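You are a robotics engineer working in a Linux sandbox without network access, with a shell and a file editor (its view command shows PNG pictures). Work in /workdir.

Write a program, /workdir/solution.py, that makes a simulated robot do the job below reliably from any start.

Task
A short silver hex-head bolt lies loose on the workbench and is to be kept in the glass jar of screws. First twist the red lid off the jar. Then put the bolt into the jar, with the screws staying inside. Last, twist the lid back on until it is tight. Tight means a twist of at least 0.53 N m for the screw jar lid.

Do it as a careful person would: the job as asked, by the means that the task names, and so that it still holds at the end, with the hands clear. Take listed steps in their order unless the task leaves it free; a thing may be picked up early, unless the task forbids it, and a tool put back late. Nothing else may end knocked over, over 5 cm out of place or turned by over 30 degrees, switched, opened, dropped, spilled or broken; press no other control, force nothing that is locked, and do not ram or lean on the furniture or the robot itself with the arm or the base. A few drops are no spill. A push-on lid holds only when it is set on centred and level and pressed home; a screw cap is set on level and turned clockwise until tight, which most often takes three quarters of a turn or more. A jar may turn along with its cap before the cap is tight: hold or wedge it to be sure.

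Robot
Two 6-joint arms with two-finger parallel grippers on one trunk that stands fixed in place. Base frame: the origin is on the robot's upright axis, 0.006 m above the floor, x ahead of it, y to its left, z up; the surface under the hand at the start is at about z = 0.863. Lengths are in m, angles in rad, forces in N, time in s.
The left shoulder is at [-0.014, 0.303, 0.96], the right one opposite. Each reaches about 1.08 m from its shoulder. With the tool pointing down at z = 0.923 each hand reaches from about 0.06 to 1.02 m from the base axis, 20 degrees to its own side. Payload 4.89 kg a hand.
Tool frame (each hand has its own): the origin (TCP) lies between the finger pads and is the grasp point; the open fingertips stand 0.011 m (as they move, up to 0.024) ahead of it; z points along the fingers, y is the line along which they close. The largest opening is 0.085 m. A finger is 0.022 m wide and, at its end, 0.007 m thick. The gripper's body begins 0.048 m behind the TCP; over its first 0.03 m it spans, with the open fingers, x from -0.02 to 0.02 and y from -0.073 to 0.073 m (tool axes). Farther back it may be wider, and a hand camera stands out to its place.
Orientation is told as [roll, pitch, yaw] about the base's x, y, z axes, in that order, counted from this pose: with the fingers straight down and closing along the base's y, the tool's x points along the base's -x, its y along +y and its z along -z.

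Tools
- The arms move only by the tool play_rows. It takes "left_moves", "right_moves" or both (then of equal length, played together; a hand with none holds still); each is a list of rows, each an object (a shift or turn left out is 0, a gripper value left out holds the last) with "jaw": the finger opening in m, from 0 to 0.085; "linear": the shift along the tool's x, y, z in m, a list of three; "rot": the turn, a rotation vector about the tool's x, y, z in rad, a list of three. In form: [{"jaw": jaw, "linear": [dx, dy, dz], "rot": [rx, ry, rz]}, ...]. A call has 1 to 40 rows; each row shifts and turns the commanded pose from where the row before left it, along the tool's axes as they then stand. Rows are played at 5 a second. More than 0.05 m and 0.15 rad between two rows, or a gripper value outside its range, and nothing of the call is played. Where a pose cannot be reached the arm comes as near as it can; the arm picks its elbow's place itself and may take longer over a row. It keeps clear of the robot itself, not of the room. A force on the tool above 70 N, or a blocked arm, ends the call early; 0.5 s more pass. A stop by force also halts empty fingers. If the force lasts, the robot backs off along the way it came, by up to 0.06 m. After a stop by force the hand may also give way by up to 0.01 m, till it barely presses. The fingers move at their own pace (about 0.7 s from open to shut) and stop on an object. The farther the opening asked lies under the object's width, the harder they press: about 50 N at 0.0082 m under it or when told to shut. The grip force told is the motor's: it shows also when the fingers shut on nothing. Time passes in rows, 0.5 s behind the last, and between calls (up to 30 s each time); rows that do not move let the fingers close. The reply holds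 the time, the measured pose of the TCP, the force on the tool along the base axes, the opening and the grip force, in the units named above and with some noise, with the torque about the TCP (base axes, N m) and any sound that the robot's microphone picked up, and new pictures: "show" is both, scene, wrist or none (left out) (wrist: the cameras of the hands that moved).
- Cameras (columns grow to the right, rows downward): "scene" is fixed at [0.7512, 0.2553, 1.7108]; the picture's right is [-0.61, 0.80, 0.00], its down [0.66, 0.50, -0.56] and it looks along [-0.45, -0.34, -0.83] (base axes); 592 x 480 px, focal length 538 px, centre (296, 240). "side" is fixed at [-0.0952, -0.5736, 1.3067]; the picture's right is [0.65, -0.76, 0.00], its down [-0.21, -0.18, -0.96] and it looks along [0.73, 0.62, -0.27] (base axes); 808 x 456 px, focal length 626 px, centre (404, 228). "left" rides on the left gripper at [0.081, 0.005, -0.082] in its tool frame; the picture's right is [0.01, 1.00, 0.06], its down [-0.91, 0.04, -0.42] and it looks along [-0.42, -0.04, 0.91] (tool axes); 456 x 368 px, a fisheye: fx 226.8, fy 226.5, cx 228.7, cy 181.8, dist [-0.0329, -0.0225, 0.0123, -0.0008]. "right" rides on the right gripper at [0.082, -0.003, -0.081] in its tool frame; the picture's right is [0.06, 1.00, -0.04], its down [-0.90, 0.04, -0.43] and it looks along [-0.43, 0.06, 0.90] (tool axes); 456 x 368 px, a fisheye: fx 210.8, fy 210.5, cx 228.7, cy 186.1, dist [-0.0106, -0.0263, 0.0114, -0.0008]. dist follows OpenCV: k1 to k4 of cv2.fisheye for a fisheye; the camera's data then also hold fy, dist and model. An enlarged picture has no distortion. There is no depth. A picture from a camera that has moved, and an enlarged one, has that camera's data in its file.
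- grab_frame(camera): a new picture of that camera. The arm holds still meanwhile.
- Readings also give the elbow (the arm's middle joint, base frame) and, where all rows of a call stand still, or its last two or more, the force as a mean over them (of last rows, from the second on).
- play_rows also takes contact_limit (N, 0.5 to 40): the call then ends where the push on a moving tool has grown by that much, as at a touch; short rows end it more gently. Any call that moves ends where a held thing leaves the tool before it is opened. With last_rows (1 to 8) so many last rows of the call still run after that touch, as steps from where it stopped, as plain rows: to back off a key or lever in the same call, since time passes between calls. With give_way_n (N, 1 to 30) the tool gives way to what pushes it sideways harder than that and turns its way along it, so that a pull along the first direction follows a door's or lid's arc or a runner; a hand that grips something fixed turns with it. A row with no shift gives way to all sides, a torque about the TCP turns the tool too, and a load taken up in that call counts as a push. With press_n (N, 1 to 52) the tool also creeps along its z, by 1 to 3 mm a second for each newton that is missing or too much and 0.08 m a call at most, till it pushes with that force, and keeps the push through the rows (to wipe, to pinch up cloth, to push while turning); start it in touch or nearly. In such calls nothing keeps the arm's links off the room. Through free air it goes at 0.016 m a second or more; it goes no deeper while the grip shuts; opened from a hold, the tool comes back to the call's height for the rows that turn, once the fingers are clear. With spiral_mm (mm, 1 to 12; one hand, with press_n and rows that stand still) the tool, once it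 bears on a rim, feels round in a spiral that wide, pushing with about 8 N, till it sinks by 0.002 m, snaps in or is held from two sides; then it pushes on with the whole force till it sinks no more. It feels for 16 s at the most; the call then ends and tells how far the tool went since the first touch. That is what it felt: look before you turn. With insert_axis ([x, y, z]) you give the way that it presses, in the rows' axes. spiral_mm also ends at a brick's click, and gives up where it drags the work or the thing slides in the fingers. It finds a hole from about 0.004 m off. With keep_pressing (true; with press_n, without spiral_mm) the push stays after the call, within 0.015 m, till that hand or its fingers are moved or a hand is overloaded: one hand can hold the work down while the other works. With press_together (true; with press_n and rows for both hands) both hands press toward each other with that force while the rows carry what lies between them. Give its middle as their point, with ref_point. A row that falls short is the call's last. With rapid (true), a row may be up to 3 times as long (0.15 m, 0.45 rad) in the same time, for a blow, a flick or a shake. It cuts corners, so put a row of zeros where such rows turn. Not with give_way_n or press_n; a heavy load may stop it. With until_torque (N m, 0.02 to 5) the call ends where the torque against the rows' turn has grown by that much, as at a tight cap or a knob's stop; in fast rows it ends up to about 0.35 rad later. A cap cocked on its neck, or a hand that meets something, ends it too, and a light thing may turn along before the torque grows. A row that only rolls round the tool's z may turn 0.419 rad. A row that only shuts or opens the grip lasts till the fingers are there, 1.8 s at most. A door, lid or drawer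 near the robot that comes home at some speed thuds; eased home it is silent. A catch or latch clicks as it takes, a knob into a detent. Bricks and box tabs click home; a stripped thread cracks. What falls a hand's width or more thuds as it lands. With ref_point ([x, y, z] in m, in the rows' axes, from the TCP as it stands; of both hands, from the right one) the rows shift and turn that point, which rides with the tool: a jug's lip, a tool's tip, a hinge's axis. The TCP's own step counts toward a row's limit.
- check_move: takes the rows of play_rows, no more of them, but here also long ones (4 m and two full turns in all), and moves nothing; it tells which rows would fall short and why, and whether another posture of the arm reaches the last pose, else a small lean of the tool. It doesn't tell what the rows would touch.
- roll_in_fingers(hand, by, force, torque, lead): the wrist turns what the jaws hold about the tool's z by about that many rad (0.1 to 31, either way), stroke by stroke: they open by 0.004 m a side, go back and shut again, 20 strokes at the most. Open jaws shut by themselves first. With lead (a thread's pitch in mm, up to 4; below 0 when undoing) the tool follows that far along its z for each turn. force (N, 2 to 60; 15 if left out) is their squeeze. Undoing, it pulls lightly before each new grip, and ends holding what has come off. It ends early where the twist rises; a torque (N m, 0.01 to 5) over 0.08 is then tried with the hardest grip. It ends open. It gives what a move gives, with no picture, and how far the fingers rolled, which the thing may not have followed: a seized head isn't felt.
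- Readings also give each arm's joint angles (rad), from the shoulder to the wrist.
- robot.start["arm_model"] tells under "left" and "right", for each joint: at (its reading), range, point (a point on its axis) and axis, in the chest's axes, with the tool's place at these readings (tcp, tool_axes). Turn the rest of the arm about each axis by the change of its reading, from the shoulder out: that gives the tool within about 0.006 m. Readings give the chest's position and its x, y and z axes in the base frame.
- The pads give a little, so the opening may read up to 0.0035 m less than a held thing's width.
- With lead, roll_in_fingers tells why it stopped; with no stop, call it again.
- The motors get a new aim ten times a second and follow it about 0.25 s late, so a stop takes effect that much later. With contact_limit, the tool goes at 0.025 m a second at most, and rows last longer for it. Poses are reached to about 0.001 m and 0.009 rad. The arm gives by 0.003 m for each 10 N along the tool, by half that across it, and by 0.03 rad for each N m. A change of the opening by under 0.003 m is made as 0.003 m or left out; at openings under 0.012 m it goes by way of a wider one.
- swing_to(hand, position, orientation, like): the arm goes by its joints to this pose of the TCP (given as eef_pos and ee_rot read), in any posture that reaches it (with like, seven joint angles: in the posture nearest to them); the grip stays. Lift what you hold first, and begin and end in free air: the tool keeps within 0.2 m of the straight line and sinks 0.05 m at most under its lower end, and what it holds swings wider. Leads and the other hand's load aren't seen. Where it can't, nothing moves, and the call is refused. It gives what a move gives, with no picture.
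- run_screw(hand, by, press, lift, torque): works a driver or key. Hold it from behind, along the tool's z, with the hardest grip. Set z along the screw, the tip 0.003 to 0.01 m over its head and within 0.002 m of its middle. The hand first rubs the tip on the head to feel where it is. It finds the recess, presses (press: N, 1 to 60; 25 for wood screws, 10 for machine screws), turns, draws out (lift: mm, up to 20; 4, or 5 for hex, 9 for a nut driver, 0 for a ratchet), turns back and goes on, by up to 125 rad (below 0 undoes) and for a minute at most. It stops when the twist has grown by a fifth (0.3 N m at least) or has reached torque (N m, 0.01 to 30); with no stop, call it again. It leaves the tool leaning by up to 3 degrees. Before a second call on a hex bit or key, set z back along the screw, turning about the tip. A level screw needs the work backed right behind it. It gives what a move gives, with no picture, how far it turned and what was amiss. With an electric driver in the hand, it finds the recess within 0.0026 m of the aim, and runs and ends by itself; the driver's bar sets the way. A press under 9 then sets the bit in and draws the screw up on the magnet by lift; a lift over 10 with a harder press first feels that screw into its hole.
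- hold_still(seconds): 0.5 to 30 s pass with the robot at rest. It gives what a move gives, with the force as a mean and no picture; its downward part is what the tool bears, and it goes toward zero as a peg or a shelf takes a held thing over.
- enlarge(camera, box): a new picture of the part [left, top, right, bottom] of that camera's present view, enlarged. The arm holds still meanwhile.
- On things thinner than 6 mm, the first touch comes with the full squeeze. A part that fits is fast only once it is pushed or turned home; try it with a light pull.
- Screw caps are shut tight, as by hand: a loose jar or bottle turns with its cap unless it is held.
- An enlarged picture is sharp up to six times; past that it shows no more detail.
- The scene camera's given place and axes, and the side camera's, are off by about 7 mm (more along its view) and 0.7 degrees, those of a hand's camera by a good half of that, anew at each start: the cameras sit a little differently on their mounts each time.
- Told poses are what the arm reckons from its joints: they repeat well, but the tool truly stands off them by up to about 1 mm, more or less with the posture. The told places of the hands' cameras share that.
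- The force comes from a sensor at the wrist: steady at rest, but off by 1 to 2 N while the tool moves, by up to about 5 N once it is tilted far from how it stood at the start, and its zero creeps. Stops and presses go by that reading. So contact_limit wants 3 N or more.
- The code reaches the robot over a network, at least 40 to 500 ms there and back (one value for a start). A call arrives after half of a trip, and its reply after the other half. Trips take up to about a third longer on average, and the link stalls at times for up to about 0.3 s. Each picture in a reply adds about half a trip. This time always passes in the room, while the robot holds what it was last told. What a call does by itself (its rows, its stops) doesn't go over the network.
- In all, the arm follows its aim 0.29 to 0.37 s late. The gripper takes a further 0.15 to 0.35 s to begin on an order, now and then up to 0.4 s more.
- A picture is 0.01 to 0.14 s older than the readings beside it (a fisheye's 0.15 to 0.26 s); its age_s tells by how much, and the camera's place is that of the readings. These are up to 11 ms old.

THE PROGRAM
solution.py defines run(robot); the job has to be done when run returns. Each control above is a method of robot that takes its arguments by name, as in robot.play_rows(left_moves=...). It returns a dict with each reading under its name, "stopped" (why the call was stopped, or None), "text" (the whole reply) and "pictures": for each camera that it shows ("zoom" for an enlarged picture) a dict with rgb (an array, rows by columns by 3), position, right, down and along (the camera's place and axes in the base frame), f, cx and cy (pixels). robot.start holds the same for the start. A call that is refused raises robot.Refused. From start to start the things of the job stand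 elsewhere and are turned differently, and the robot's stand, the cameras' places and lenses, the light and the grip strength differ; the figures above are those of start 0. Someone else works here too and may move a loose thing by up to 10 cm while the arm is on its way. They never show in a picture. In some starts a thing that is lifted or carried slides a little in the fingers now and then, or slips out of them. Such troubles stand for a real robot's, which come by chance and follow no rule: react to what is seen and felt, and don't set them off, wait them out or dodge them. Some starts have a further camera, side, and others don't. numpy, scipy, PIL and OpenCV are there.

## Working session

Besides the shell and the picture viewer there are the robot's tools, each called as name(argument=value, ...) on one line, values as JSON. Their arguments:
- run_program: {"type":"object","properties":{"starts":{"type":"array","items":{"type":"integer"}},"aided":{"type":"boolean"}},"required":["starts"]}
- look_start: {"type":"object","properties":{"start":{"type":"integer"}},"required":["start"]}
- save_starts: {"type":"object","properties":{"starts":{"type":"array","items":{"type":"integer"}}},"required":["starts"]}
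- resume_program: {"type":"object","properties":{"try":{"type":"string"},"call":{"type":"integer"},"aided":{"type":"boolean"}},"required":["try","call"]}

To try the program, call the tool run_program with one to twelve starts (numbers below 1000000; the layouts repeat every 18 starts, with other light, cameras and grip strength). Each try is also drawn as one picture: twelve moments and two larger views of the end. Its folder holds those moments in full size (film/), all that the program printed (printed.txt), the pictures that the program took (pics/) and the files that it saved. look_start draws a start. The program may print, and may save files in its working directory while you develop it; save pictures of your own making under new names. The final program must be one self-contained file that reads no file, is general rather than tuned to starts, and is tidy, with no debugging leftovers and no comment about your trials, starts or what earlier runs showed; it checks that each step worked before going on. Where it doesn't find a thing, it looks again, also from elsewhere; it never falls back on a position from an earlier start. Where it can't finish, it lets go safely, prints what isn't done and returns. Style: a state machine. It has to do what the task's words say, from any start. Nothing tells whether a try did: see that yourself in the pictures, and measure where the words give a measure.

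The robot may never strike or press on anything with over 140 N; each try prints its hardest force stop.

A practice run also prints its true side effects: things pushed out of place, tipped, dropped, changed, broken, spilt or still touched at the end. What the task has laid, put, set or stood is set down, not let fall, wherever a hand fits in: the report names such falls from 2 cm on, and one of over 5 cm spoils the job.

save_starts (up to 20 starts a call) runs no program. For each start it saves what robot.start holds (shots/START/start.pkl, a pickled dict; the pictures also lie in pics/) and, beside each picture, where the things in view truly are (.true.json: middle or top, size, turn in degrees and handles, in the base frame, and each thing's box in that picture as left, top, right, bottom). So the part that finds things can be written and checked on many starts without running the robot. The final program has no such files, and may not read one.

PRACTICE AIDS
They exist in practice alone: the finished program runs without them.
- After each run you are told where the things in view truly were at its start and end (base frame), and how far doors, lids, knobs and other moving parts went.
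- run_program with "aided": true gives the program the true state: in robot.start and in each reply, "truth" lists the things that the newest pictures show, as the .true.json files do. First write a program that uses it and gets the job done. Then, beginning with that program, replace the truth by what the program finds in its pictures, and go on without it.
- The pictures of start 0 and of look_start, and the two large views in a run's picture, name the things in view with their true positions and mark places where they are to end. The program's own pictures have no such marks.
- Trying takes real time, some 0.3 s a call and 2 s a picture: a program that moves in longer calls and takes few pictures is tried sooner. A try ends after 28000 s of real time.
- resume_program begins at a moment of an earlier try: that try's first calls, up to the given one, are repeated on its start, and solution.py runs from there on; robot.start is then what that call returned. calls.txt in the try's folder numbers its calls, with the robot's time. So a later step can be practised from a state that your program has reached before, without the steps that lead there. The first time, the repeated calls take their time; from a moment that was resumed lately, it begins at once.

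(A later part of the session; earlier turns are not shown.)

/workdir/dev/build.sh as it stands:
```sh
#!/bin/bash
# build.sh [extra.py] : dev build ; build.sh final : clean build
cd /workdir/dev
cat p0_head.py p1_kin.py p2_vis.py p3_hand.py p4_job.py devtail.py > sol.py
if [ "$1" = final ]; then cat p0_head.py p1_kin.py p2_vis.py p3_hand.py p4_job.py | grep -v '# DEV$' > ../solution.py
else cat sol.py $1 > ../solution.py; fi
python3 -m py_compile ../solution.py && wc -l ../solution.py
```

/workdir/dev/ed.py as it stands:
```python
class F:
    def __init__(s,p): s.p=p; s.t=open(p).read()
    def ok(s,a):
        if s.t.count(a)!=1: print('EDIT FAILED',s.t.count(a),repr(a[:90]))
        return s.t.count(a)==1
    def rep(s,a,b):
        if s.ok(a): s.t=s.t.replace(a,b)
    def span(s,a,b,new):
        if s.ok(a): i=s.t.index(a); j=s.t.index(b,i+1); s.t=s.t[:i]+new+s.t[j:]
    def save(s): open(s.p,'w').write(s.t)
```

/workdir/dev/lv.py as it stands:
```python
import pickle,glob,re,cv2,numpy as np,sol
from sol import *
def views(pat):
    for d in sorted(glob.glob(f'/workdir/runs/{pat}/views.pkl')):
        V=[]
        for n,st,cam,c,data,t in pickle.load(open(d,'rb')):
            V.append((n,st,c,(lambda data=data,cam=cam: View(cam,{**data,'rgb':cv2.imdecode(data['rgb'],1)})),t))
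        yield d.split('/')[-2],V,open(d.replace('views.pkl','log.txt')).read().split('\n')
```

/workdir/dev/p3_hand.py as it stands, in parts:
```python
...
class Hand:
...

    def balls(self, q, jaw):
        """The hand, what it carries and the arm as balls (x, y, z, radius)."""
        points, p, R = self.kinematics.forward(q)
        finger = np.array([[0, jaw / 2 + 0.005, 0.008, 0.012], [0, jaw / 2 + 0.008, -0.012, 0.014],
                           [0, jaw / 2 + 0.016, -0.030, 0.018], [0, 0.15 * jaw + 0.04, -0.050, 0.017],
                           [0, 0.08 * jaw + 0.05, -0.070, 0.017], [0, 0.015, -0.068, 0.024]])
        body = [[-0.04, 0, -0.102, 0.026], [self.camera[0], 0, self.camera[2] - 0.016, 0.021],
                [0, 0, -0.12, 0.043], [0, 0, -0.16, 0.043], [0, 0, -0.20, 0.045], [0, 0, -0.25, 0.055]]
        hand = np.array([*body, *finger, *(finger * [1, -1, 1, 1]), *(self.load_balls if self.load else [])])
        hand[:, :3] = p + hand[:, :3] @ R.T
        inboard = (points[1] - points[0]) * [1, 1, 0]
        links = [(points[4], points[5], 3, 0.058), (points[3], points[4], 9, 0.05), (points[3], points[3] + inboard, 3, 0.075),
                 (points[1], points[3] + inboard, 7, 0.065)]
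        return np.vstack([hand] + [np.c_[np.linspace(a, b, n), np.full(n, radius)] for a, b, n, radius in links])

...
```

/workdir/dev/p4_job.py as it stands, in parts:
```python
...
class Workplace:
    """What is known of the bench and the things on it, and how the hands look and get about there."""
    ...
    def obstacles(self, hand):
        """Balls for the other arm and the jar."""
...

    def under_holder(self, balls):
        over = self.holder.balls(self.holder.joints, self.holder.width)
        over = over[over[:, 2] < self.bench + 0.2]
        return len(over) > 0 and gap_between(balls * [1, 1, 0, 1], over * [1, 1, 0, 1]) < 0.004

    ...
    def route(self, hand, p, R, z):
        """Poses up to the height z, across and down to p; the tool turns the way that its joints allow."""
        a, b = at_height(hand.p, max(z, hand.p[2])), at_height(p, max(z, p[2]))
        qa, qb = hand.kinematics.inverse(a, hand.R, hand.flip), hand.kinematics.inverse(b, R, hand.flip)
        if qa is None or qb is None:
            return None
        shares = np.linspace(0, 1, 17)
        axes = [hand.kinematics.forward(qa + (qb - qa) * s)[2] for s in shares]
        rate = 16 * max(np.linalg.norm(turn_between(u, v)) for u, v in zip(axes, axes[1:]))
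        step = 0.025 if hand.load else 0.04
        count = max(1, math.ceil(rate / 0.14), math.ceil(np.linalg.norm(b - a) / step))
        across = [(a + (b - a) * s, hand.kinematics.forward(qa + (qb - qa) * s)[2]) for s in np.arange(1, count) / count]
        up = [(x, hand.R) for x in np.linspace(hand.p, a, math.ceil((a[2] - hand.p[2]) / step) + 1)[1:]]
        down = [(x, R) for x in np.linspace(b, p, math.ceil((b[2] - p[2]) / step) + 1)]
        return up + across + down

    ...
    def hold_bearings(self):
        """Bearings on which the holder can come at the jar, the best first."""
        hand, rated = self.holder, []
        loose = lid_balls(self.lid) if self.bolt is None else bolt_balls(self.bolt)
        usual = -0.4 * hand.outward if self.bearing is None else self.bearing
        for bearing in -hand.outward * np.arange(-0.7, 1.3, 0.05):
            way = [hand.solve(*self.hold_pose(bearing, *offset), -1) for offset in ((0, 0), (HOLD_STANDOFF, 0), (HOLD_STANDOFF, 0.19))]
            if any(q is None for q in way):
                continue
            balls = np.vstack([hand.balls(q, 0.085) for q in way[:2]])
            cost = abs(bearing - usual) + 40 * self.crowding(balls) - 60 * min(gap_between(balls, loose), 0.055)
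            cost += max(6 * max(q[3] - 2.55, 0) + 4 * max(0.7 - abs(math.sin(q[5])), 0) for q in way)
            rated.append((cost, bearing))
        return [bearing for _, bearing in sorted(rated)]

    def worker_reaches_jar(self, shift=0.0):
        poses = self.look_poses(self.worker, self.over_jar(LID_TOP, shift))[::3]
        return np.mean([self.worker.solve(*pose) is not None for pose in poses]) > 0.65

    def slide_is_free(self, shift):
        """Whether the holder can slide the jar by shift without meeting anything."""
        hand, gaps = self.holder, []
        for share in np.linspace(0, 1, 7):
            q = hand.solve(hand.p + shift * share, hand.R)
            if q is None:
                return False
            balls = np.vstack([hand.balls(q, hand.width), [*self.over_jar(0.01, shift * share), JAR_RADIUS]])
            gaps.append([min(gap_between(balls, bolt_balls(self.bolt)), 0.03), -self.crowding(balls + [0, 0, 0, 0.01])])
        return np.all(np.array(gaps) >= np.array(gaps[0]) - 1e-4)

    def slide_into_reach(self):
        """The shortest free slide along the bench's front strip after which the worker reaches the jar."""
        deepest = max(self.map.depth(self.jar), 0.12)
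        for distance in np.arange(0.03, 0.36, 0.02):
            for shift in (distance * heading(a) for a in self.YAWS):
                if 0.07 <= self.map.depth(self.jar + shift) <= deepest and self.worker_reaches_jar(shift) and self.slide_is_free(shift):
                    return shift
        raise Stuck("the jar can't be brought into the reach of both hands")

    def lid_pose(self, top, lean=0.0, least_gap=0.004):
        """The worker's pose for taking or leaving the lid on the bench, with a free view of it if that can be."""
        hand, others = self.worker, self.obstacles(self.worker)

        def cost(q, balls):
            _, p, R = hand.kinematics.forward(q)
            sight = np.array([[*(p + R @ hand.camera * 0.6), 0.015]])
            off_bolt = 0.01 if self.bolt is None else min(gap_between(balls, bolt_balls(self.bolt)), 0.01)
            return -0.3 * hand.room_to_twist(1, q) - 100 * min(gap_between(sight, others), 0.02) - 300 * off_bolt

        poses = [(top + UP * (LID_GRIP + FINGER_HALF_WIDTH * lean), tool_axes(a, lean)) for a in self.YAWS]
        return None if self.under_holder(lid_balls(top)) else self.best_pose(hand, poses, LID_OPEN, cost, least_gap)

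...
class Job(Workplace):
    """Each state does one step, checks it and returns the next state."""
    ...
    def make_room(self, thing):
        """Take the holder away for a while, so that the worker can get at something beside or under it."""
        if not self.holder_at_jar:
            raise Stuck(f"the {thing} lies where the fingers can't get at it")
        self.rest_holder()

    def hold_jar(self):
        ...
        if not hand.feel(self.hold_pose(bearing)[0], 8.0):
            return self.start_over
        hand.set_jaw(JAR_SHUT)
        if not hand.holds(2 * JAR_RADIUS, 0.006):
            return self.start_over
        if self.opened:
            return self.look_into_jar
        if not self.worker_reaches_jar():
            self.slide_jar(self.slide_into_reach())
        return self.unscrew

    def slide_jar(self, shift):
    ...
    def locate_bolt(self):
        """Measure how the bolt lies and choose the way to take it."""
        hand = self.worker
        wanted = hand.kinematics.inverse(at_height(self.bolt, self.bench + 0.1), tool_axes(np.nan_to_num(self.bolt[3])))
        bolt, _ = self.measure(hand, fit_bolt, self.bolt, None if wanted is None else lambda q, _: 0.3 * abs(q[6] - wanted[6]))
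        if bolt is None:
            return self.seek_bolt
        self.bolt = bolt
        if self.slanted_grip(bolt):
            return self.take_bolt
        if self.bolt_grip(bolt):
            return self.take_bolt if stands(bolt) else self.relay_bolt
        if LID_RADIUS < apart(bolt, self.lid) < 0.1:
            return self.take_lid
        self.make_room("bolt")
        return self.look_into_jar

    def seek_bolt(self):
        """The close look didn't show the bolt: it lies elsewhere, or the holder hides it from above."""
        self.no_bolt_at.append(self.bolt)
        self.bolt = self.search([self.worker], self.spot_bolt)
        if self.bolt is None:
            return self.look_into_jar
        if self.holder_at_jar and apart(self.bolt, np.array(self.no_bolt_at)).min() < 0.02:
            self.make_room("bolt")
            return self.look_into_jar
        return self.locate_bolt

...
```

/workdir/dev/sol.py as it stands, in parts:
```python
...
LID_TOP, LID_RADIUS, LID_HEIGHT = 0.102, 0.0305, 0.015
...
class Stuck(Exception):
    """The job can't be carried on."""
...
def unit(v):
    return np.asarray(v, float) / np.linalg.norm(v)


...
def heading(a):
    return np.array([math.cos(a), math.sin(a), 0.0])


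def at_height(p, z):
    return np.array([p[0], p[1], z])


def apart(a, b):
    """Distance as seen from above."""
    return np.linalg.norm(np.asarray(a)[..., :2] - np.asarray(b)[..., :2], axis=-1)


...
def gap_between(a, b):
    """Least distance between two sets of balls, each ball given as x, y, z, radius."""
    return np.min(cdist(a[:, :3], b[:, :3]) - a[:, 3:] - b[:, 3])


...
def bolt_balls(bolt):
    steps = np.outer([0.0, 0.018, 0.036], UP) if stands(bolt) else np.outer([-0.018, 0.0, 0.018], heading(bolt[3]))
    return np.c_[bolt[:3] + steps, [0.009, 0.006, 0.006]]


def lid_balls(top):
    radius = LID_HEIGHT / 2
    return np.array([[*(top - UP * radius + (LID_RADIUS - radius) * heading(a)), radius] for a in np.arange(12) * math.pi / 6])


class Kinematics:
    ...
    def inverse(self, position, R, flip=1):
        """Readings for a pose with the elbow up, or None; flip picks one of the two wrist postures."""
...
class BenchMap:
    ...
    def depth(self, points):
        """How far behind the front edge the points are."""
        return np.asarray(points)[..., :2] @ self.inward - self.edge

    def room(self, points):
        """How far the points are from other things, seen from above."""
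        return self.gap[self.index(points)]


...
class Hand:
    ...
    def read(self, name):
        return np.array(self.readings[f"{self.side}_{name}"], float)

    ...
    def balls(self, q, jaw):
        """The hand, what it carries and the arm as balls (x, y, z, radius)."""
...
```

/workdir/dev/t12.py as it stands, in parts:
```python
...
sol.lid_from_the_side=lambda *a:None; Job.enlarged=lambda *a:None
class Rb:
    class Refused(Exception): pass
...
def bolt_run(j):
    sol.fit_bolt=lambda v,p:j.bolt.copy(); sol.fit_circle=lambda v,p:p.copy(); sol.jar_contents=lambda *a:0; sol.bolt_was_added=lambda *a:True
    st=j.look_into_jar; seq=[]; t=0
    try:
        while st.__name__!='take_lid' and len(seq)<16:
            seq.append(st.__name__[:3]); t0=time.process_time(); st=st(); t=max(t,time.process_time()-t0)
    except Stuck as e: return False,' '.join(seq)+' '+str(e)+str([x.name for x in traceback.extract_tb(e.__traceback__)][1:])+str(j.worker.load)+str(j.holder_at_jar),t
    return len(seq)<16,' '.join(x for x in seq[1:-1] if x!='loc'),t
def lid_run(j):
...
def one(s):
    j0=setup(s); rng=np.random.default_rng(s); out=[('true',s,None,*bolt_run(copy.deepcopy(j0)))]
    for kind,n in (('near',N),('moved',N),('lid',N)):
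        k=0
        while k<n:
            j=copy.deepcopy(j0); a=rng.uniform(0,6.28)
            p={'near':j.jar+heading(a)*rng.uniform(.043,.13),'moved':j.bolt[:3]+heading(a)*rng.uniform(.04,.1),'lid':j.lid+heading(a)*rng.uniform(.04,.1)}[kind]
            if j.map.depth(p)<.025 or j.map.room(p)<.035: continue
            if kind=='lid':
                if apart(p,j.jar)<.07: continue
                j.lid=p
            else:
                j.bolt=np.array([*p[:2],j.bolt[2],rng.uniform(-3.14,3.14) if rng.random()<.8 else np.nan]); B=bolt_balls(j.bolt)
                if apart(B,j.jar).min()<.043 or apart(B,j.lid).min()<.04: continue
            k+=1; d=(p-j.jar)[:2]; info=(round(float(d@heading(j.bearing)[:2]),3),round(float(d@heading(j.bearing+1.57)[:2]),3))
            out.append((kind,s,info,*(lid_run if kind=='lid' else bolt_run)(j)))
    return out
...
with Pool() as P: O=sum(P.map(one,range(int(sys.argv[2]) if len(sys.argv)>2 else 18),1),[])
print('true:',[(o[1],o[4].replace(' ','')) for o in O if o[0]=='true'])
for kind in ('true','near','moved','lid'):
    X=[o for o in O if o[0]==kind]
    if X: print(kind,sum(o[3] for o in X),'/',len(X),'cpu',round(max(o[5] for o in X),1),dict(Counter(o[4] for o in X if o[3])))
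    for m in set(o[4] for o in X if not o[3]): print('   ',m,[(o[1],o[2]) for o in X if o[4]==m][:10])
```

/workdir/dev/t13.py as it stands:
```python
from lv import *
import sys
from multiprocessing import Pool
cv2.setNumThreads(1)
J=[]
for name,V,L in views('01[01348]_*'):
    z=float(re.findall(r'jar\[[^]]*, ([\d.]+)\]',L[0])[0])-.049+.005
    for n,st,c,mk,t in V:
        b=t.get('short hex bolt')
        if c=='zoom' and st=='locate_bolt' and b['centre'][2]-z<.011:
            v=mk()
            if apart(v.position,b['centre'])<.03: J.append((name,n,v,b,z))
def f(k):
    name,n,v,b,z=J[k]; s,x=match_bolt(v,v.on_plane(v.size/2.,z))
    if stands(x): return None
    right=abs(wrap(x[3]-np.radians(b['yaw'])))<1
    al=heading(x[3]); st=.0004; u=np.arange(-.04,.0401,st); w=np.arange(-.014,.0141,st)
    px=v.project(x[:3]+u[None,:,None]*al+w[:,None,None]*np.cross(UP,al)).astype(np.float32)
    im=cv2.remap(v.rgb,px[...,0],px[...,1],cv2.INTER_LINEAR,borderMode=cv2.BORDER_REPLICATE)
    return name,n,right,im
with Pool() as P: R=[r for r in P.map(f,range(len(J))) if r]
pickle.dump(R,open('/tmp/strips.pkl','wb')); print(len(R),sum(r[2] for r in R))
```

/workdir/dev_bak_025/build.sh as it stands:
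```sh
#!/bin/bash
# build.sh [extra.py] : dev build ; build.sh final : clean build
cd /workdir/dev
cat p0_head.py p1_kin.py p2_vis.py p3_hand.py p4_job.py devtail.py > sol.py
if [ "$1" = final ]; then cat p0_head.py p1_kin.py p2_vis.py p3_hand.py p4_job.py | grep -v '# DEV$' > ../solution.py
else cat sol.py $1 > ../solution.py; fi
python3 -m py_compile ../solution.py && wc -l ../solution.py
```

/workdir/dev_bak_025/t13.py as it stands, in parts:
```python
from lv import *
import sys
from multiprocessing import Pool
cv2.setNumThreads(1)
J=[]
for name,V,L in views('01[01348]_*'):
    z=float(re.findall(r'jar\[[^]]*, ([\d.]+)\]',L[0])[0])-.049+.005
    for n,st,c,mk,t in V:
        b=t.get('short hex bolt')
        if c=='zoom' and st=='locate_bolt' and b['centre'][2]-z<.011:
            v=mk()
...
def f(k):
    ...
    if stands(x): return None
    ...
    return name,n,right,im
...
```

```bash
cd /workdir/dev && cat > edit.py <<'E'
from ed import F
f=F('p4_job.py')
f.rep('''    def under_holder(self, balls):''','''    def loose_balls(self):
        """Balls for those of the bolt and the lid that are on the bench."""
        return np.vstack([balls(thing) for balls, thing in ((bolt_balls, self.bolt), (lid_balls, self.lid)) if thing is not None])

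    def under_holder(self, balls):''')
f.rep('''        hand, rated = self.holder, []
        loose = lid_balls(self.lid) if self.bolt is None else bolt_balls(self.bolt)
''','''        hand, loose, rated = self.holder, self.loose_balls(), []
''')
f.rep('''min(gap_between(balls, bolt_balls(self.bolt)), 0.03), -self''','''min(gap_between(balls, self.loose_balls()), 0.03), -self''')
f.span('''    def slide_into_reach(self):''','''    def lid_pose(''','''    def free_slide(self):
        """The shortest slide along the bench's front strip that leaves the jar off the bolt and in the worker's reach, or None."""
        deepest = max(self.map.depth(self.jar), 0.12)
        for distance in np.arange(0.03, 0.36, 0.02):
            for shift in (distance * heading(a) for a in self.YAWS):
                if 0.07 <= self.map.depth(self.jar + shift) <= deepest and apart(self.jar + shift, self.bolt) > 0.1:
                    if self.worker_reaches_jar(shift) and self.slide_is_free(shift):
                        return shift
        return None

''')
f.rep('''            self.slide_jar(self.slide_into_reach())
''','''            shift = self.free_slide()
            if shift is None:
                raise Stuck("the jar can't be brought into the reach of both hands")
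            self.slide_jar(shift)
''')
f.span('''        if LID_RADIUS < apart(bolt, self.lid) < 0.1:''','''    def seek_bolt''','''        return self.free_bolt

    def free_bolt(self):
        """Take away what keeps the fingers from the bolt: the lid, the jar or the holder."""
        if LID_RADIUS < apart(self.bolt, self.lid) < 0.08:
            return self.take_lid
        shift = self.free_slide() if self.holder_at_jar and apart(self.bolt, self.jar) < 0.07 else None
        if shift is None:
            self.make_room("bolt")
        else:
            self.slide_jar(shift)
        return self.look_into_jar

''')
f.save()
f=F('t12.py')
f.rep("while st.__name__!='take_lid' and len(seq)<16:","while (st.__name__!='take_lid' or j.bolt is not None) and len(seq)<24:")
f.rep("    return len(seq)<16,","    return len(seq)<24,")
f.rep("seq.append(st.__name__[:3]); t0=","seq.append('TL' if st.__name__=='take_lid' else st.__name__[:3]); t0=")
f.rep("sol.bolt_was_added=lambda *a:True\n    st=j.look_into_jar; seq=[]; t=0","sol.bolt_was_added=lambda *a:True; Job.lid_in_hand=lambda s:None\n    st=j.look_into_jar; seq=[]; t=0")
f.rep("(('near',N),('moved',N),('lid',N))","(('near',N),('moved',N),('lid',N),('bylid',N))")
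f.rep("'lid':j.lid+heading(a)*rng.uniform(.04,.1)}","'lid':j.lid+heading(a)*rng.uniform(.04,.1),'bylid':j.lid+heading(a)*rng.uniform(.04,.11)}")
f.rep("for kind in ('true','near','moved','lid'):","for kind in ('true','near','moved','lid','bylid'):")
f.rep("out=[('true',s,None,","out=[('true',s,(round(float(apart(j0.lid,j0.jar)),2),round(float(cdist([j0.lid[:2]],np.linspace(j0.jar[:2],j0.bolt[:2],50)).min()),2),round(float(j0.map.depth(j0.lid)),2),round(float(j0.map.room(j0.lid)),2)),")
f.rep("[(o[1],o[4].replace(' ',''))","[(o[1],o[2])")
f.save()
E
python3 edit.py; ./build.sh; timeout 570 python3 t12.py 6 2>&1 | tail -22 | cut -c1-900
```

```text
1563 ../solution.py
    return list(map(*args))
  File "/workdir/dev/t12.py", line 46, in one
    j0=setup(s); rng=np.random.default_rng(s); out=[('true',s,(round(float(apart(j0.lid,j0.jar)),2),round(float(cdist([j0.lid[:2]],np.linspace(j0.jar[:2],j0.bolt[:2],50)).min()),2),round(float(j0.map.depth(j0.lid)),2),round(float(j0.map.room(j0.lid)),2)),*bolt_run(copy.deepcopy(j0)))]
  File "/workdir/dev/t12.py", line 25, in setup
    if not j.worker_reaches_jar(): j.slide_jar(j.slide_into_reach())
                                               ^^^^^^^^^^^^^^^^^^
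AttributeError: 'Job' object has no attribute 'slide_into_reach'
"""

The above exception was the direct cause of the following exception:

Traceback (most recent call last):
  File "/workdir/dev/t12.py", line 63, in <module>
    with Pool() as P: O=sum(P.map(one,range(int(sys.argv[2]) if len(sys.argv)>2 else 18),1),[])
                            ~~~~~^^^^^^^^^^^^^^^^^^^^^^^^^^^^^^^^^^^^^^^^^^^^^^^^^^^^^^^^^^
AttributeError: 'Job' object has no attribute 'slide_into_reach'
```

```bash
cd /workdir/dev && sed -i 's/slide_into_reach/free_slide/' t12.py; timeout 570 python3 t12.py 6 2>&1 | tail -22 | cut -c1-1000
```

```text
true: [(0, (0.23, 0.07, 0.16, 0.08)), (1, (0.12, 0.04, 0.12, 0.08)), (2, (0.14, 0.14, 0.11, 0.09)), (3, (0.13, 0.13, 0.1, 0.13)), (4, (0.14, 0.14, 0.09, 0.09)), (5, (0.13, 0.13, 0.11, 0.11)), (6, (0.15, 0.12, 0.11, 0.16)), (7, (0.14, 0.11, 0.1, 0.15)), (8, (0.12, 0.12, 0.08, 0.08)), (9, (0.26, 0.08, 0.16, 0.08)), (10, (0.13, 0.13, 0.11, 0.1)), (11, (0.11, 0.1, 0.16, 0.11)), (12, (0.12, 0.06, 0.17, 0.08)), (13, (0.11, 0.06, 0.16, 0.08)), (14, (0.13, 0.13, 0.12, 0.08)), (15, (0.22, 0.12, 0.1, 0.17)), (16, (0.35, 0.11, 0.12, 0.19)), (17, (0.29, 0.08, 0.08, 0.17))]
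true 18 / 18 cpu 0.3 {'rel tak ins': 11, 'tak ins': 7}
near 96 / 108 cpu 0.5 {'fre loo tak ins': 4, 'fre loo tak ins loo hol': 9, 'fre loo rel tak ins': 3, 'rel tak ins': 30, 'tak ins': 19, 'fre loo rel tak ins loo hol': 17, 'fre TL par loo fre loo rel tak ins loo hol': 6, 'fre TL par loo fre loo tak ins loo hol': 4, 'fre loo fre loo rel tak ins loo hol': 2, 'fre TL par loo fre loo tak ins': 1, 'fre TL par loo rel tak ins': 1}
    loo loc fre loo loc fre loo loc tak ins the left hand has no clear way['insert_bolt', 'travel']boltFalse [(1, (-0.013, -0.057))]
    loo loc rel the left hand has no clear way['relay_bolt', 'pinch_bolt', 'travel']NoneTrue [(0, (0.018, -0.06))]
    loo loc fre loo loc fre the bolt lies where the fingers can't get at it['free_bolt', 'make_room']NoneFalse [(12, (0.084, -0.001)), (13, (0.053, -0.105)), (14, (-0.021, 0.04))]
    loo loc fre loo loc the left hand can't get its camera over the place['locate_bolt', 'measure']NoneFalse [(1, (-0.03, -0.107))]
    loo loc fre TL par loo loc fre loo loc fre the bolt lies where the fingers can't get at it['free_bolt', 'make_room']NoneFalse [(11, (0.036, 0.026))]
    loo loc fre loo loc rel the left hand has no clear way['relay_bolt', 'set_down', 'travel']boltFalse [(9, (-0.008, -0.059))]
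    loo loc fre the left hand has no clear way['free_bolt', 'make_room', 'rest_holder', 'rest_worker', 'travel']NoneTrue [(9, (-0.022, -0.067)), (9, (-0.03, -0.097)), (9, (-0.064, -0.031))]
    loo loc rel the left hand has no clear way['relay_bolt', 'set_down', 'travel']boltTrue [(17, (0.004, -0.084))]
moved 108 / 108 cpu 0.3 {'tak ins': 55, 'rel tak ins': 52, 'fre loo rel tak ins': 1}
lid 108 / 108 cpu 0 {'loo tak loo': 90, 'loo tak tak par loo hol loo tak loo': 18}
bylid 106 / 108 cpu 0.5 {'tak ins': 32, 'rel tak ins': 52, 'fre TL par loo fre loo tak ins loo hol': 4, 'fre TL par loo rel tak ins': 5, 'fre loo rel tak ins loo hol': 1, 'fre loo rel tak ins': 4, 'fre loo tak ins loo hol': 2, 'fre TL par loo fre loo rel tak ins loo hol': 6}
    loo loc tak ins the left hand has no clear way['insert_bolt', 'travel']boltTrue [(2, (-0.039, -0.079))]
    loo loc rel the left hand has no clear way['relay_bolt', 'set_down', 'travel']boltTrue [(8, (0.004, -0.072))]
```

```bash
cd /workdir/dev && python3 - <<'E'
t=open('t12.py').read()
t=t.replace("class Rb:","""_tr=Workplace.travel
def tr(self,hand,p,R,jaw=None):
    try: return _tr(self,hand,p,R,jaw)
    except Stuck:
        o=self.obstacles(hand); out=[]
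        for h in (0.05,0.14,0.18,0.23,0.28,0.34):
            poses=self.route(hand,p,R,self.bench+h); Q=[hand.kinematics.inverse(*x,hand.flip) for x in poses or []]
            if not poses: out.append('end'); continue
            if any(q is None for q in Q): out.append('mid'); continue
            G=[cdist(b[:,:3],o[:,:3])-b[:,3:]-o[:,3] for b in (hand.balls(q,jaw or hand.width) for q in Q)]; k=int(np.argmin([g.min() for g in G]))
            out.append(f'{G[k].min():.3f}@{k}/{len(G)}:{tuple(map(int,np.unravel_index(G[k].argmin(),G[k].shape)))}')
        print('NOWAY',np.round(hand.p-self.jar,2),np.round(p-self.jar,2),out); raise
Workplace.travel=tr
class Rb:""")
t=t.replace("(('near',N),('moved',N),('lid',N),('bylid',N))","(('near',N),)")
open('t13.py','w').write(t)
E
timeout 500 python3 t13.py 6 | grep NOWAY
```

```text
NOWAY [ 0.1  -0.04  0.12] [ 0.02 -0.06  0.07] ['end', 'end', 'end', 'end', 'end', 'end']
NOWAY [-0.09 -0.1   0.08] [0.   0.   0.18] ['-0.035@3/8:(5, 8)', '-0.037@5/11:(5, 8)', '-0.036@6/12:(5, 10)', 'end', 'end', 'end']
NOWAY [ 0.02 -0.07  0.05] [-0.08  0.16  0.05] ['-0.043@2/10:(7, 42)', 'end', 'end', 'end', 'end', 'end']
NOWAY [-0.04 -0.14  0.12] [-0.22  0.46  0.33] ['-0.009@1/17:(12, 1)', '-0.009@2/18:(12, 1)', 'end', 'end', 'end', 'end']
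NOWAY [-0.06 -0.15  0.12] [-0.22  0.46  0.33] ['-0.004@1/18:(13, 1)', '-0.004@2/19:(12, 1)', 'end', 'end', 'end', 'end']
NOWAY [-0.04 -0.14  0.12] [-0.22  0.46  0.33] ['-0.012@2/17:(12, 1)', '-0.006@3/18:(12, 1)', 'end', 'end', 'end', 'end']
NOWAY [ 0.02 -0.09  0.05] [0.09 0.22 0.05] ['-0.021@5/21:(18, 40)', 'end', 'end', 'end', 'end', 'end']
```

```bash
cd /workdir/dev && cat > edit.py <<'E'
from ed import F
f=F('p4_job.py')
f.rep('''        a, b = at_height(hand.p, max(z, hand.p[2])), at_height(p, max(z, p[2]))
        qa, qb = hand.kinematics.inverse(a, hand.R, hand.flip), hand.kinematics.inverse(b, R, hand.flip)
''','''        (a, qa), (b, qb) = hand.raised(hand.p, hand.R, z), hand.raised(p, R, z)
''')
f.rep('''np.linspace(hand.p, a, math.ceil((a[2] - hand.p[2]) / step) + 1)[1:]]''','''np.linspace(hand.p, a, math.ceil(np.linalg.norm(a - hand.p) / step) + 1)[1:]]''')
f.rep('''np.linspace(b, p, math.ceil((b[2] - p[2]) / step) + 1)]''','''np.linspace(b, p, math.ceil(np.linalg.norm(b - p) / step) + 1)]''')
f.save()
f=F('p3_hand.py')
f.rep('''    def balls(self, q, jaw):''','''    def raised(self, p, R, z):
        """A place over p at least z high, drawn in toward the shoulder if the reach needs it, and its joint readings or None."""
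        inward = unit((self.kinematics.point[0] - p) * [1, 1, 0])
        for drawn_in in np.arange(0.0, 0.2, 0.02):
            place = at_height(p + drawn_in * inward, max(z, p[2]))
            q = self.kinematics.inverse(place, R, self.flip)
            if q is not None and q[3] > 0.25:
                return place, q
        return p, None

    def balls(self, q, jaw):''')
f.save()
E
python3 edit.py; ./build.sh; sed -i "s/(('near',N),)/(('near',N),('bylid',N))/" t13.py; timeout 570 python3 t13.py 10 2>&1 | grep -v "^true" | cut -c1-420
```

```text
1572 ../solution.py
NOWAY [-0.09 -0.1   0.08] [0.   0.   0.18] ['-0.035@3/8:(5, 8)', '-0.037@5/11:(5, 8)', '-0.026@7/13:(5, 10)', '-0.004@7/18:(5, 1)', '-0.014@10/22:(5, 20)', 'mid']
NOWAY [ 0.02 -0.07  0.05] [-0.08  0.16  0.05] ['-0.043@2/10:(7, 42)', '-0.018@2/17:(18, 50)', '-0.019@2/20:(18, 50)', '-0.017@2/23:(18, 50)', '-0.015@2/27:(18, 50)', '-0.016@2/31:(18, 50)']
NOWAY [ 0.1  -0.04  0.12] [ 0.02 -0.06  0.07] ['mid', 'mid', 'mid', 'mid', 'mid', 'mid']
NOWAY [ 0.   -0.11  0.08] [0.   0.   0.18] ['-0.018@0/8:(18, 8)', '-0.003@0/11:(18, 8)', '-0.004@0/13:(18, 8)', '-0.003@0/18:(18, 8)', '-0.003@0/22:(18, 8)', '-0.004@0/27:(18, 8)']
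NOWAY [-0.03 -0.18  0.12] [0.04 0.06 0.21] ['-0.001@0/19:(14, 18)', '-0.007@0/20:(14, 18)', '-0.006@0/21:(14, 18)', '-0.005@0/23:(14, 18)', '-0.004@0/25:(14, 18)', '-0.005@0/29:(14, 18)']
near 168 / 180 cpu 0.9 {'fre loo tak ins': 8, 'fre loo tak ins loo hol': 15, 'fre loo rel tak ins': 9, 'rel tak ins': 55, 'tak ins': 31, 'fre loo rel tak ins loo hol': 26, 'fre TL par loo fre loo rel tak ins loo hol': 8, 'fre TL par loo rel tak ins': 5, 'fre loo fre loo tak ins loo hol': 3, 'fre TL par loo fre loo tak ins loo hol': 4, 'fre loo fre loo rel tak ins loo hol': 2, 'fre TL par loo fre loo tak ins': 1, 'fre
    loo loc fre loo loc fre the bolt lies where the fingers can't get at it['free_bolt', 'make_room']NoneFalse [(1, (-0.0, -0.075)), (10, (-0.033, -0.03)), (12, (0.084, -0.001)), (13, (0.053, -0.105)), (14, (-0.021, 0.04))]
    loo loc fre loo loc rel the left hand has no clear way['relay_bolt', 'set_down', 'tr', 'travel']boltFalse [(9, (-0.008, -0.059))]
    loo loc fre loo the left hand has no clear way['look_into_jar', 'measure', 'tr', 'travel']NoneTrue [(4, (-0.013, -0.047))]
    loo loc fre loo loc fre loo loc tak ins the left hand has no clear way['insert_bolt', 'tr', 'travel']boltFalse [(1, (-0.013, -0.057))]
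    loo loc rel the left hand has no clear way['relay_bolt', 'pinch_bolt', 'tr', 'travel']NoneTrue [(0, (0.018, -0.06))]
    loo loc fre loo loc the left hand can't get its camera over the place['locate_bolt', 'measure']NoneFalse [(1, (-0.03, -0.107))]
    loo loc fre TL par loo loc fre loo loc fre the bolt lies where the fingers can't get at it['free_bolt', 'make_room']NoneFalse [(8, (0.008, -0.057)), (11, (0.036, 0.026))]
bylid 178 / 180 cpu 0.5 {'rel tak ins': 100, 'tak ins': 51, 'fre TL par loo fre loo rel tak ins loo hol': 9, 'fre loo rel tak ins loo hol': 2, 'fre loo tak ins loo hol': 3, 'fre TL par loo fre loo tak ins loo hol': 4, 'fre TL par loo rel tak ins': 6, 'fre TL par loo tak ins': 2, 'fre loo rel tak ins': 1}
    loo loc tak ins the left hand has no clear way['insert_bolt', 'tr', 'travel']boltTrue [(2, (-0.039, -0.079))]
    loo loc fre TL par loo loc fre loo loc fre the bolt lies where the fingers can't get at it['free_bolt', 'make_room']NoneFalse [(1, (-0.017, 0.05))]
```

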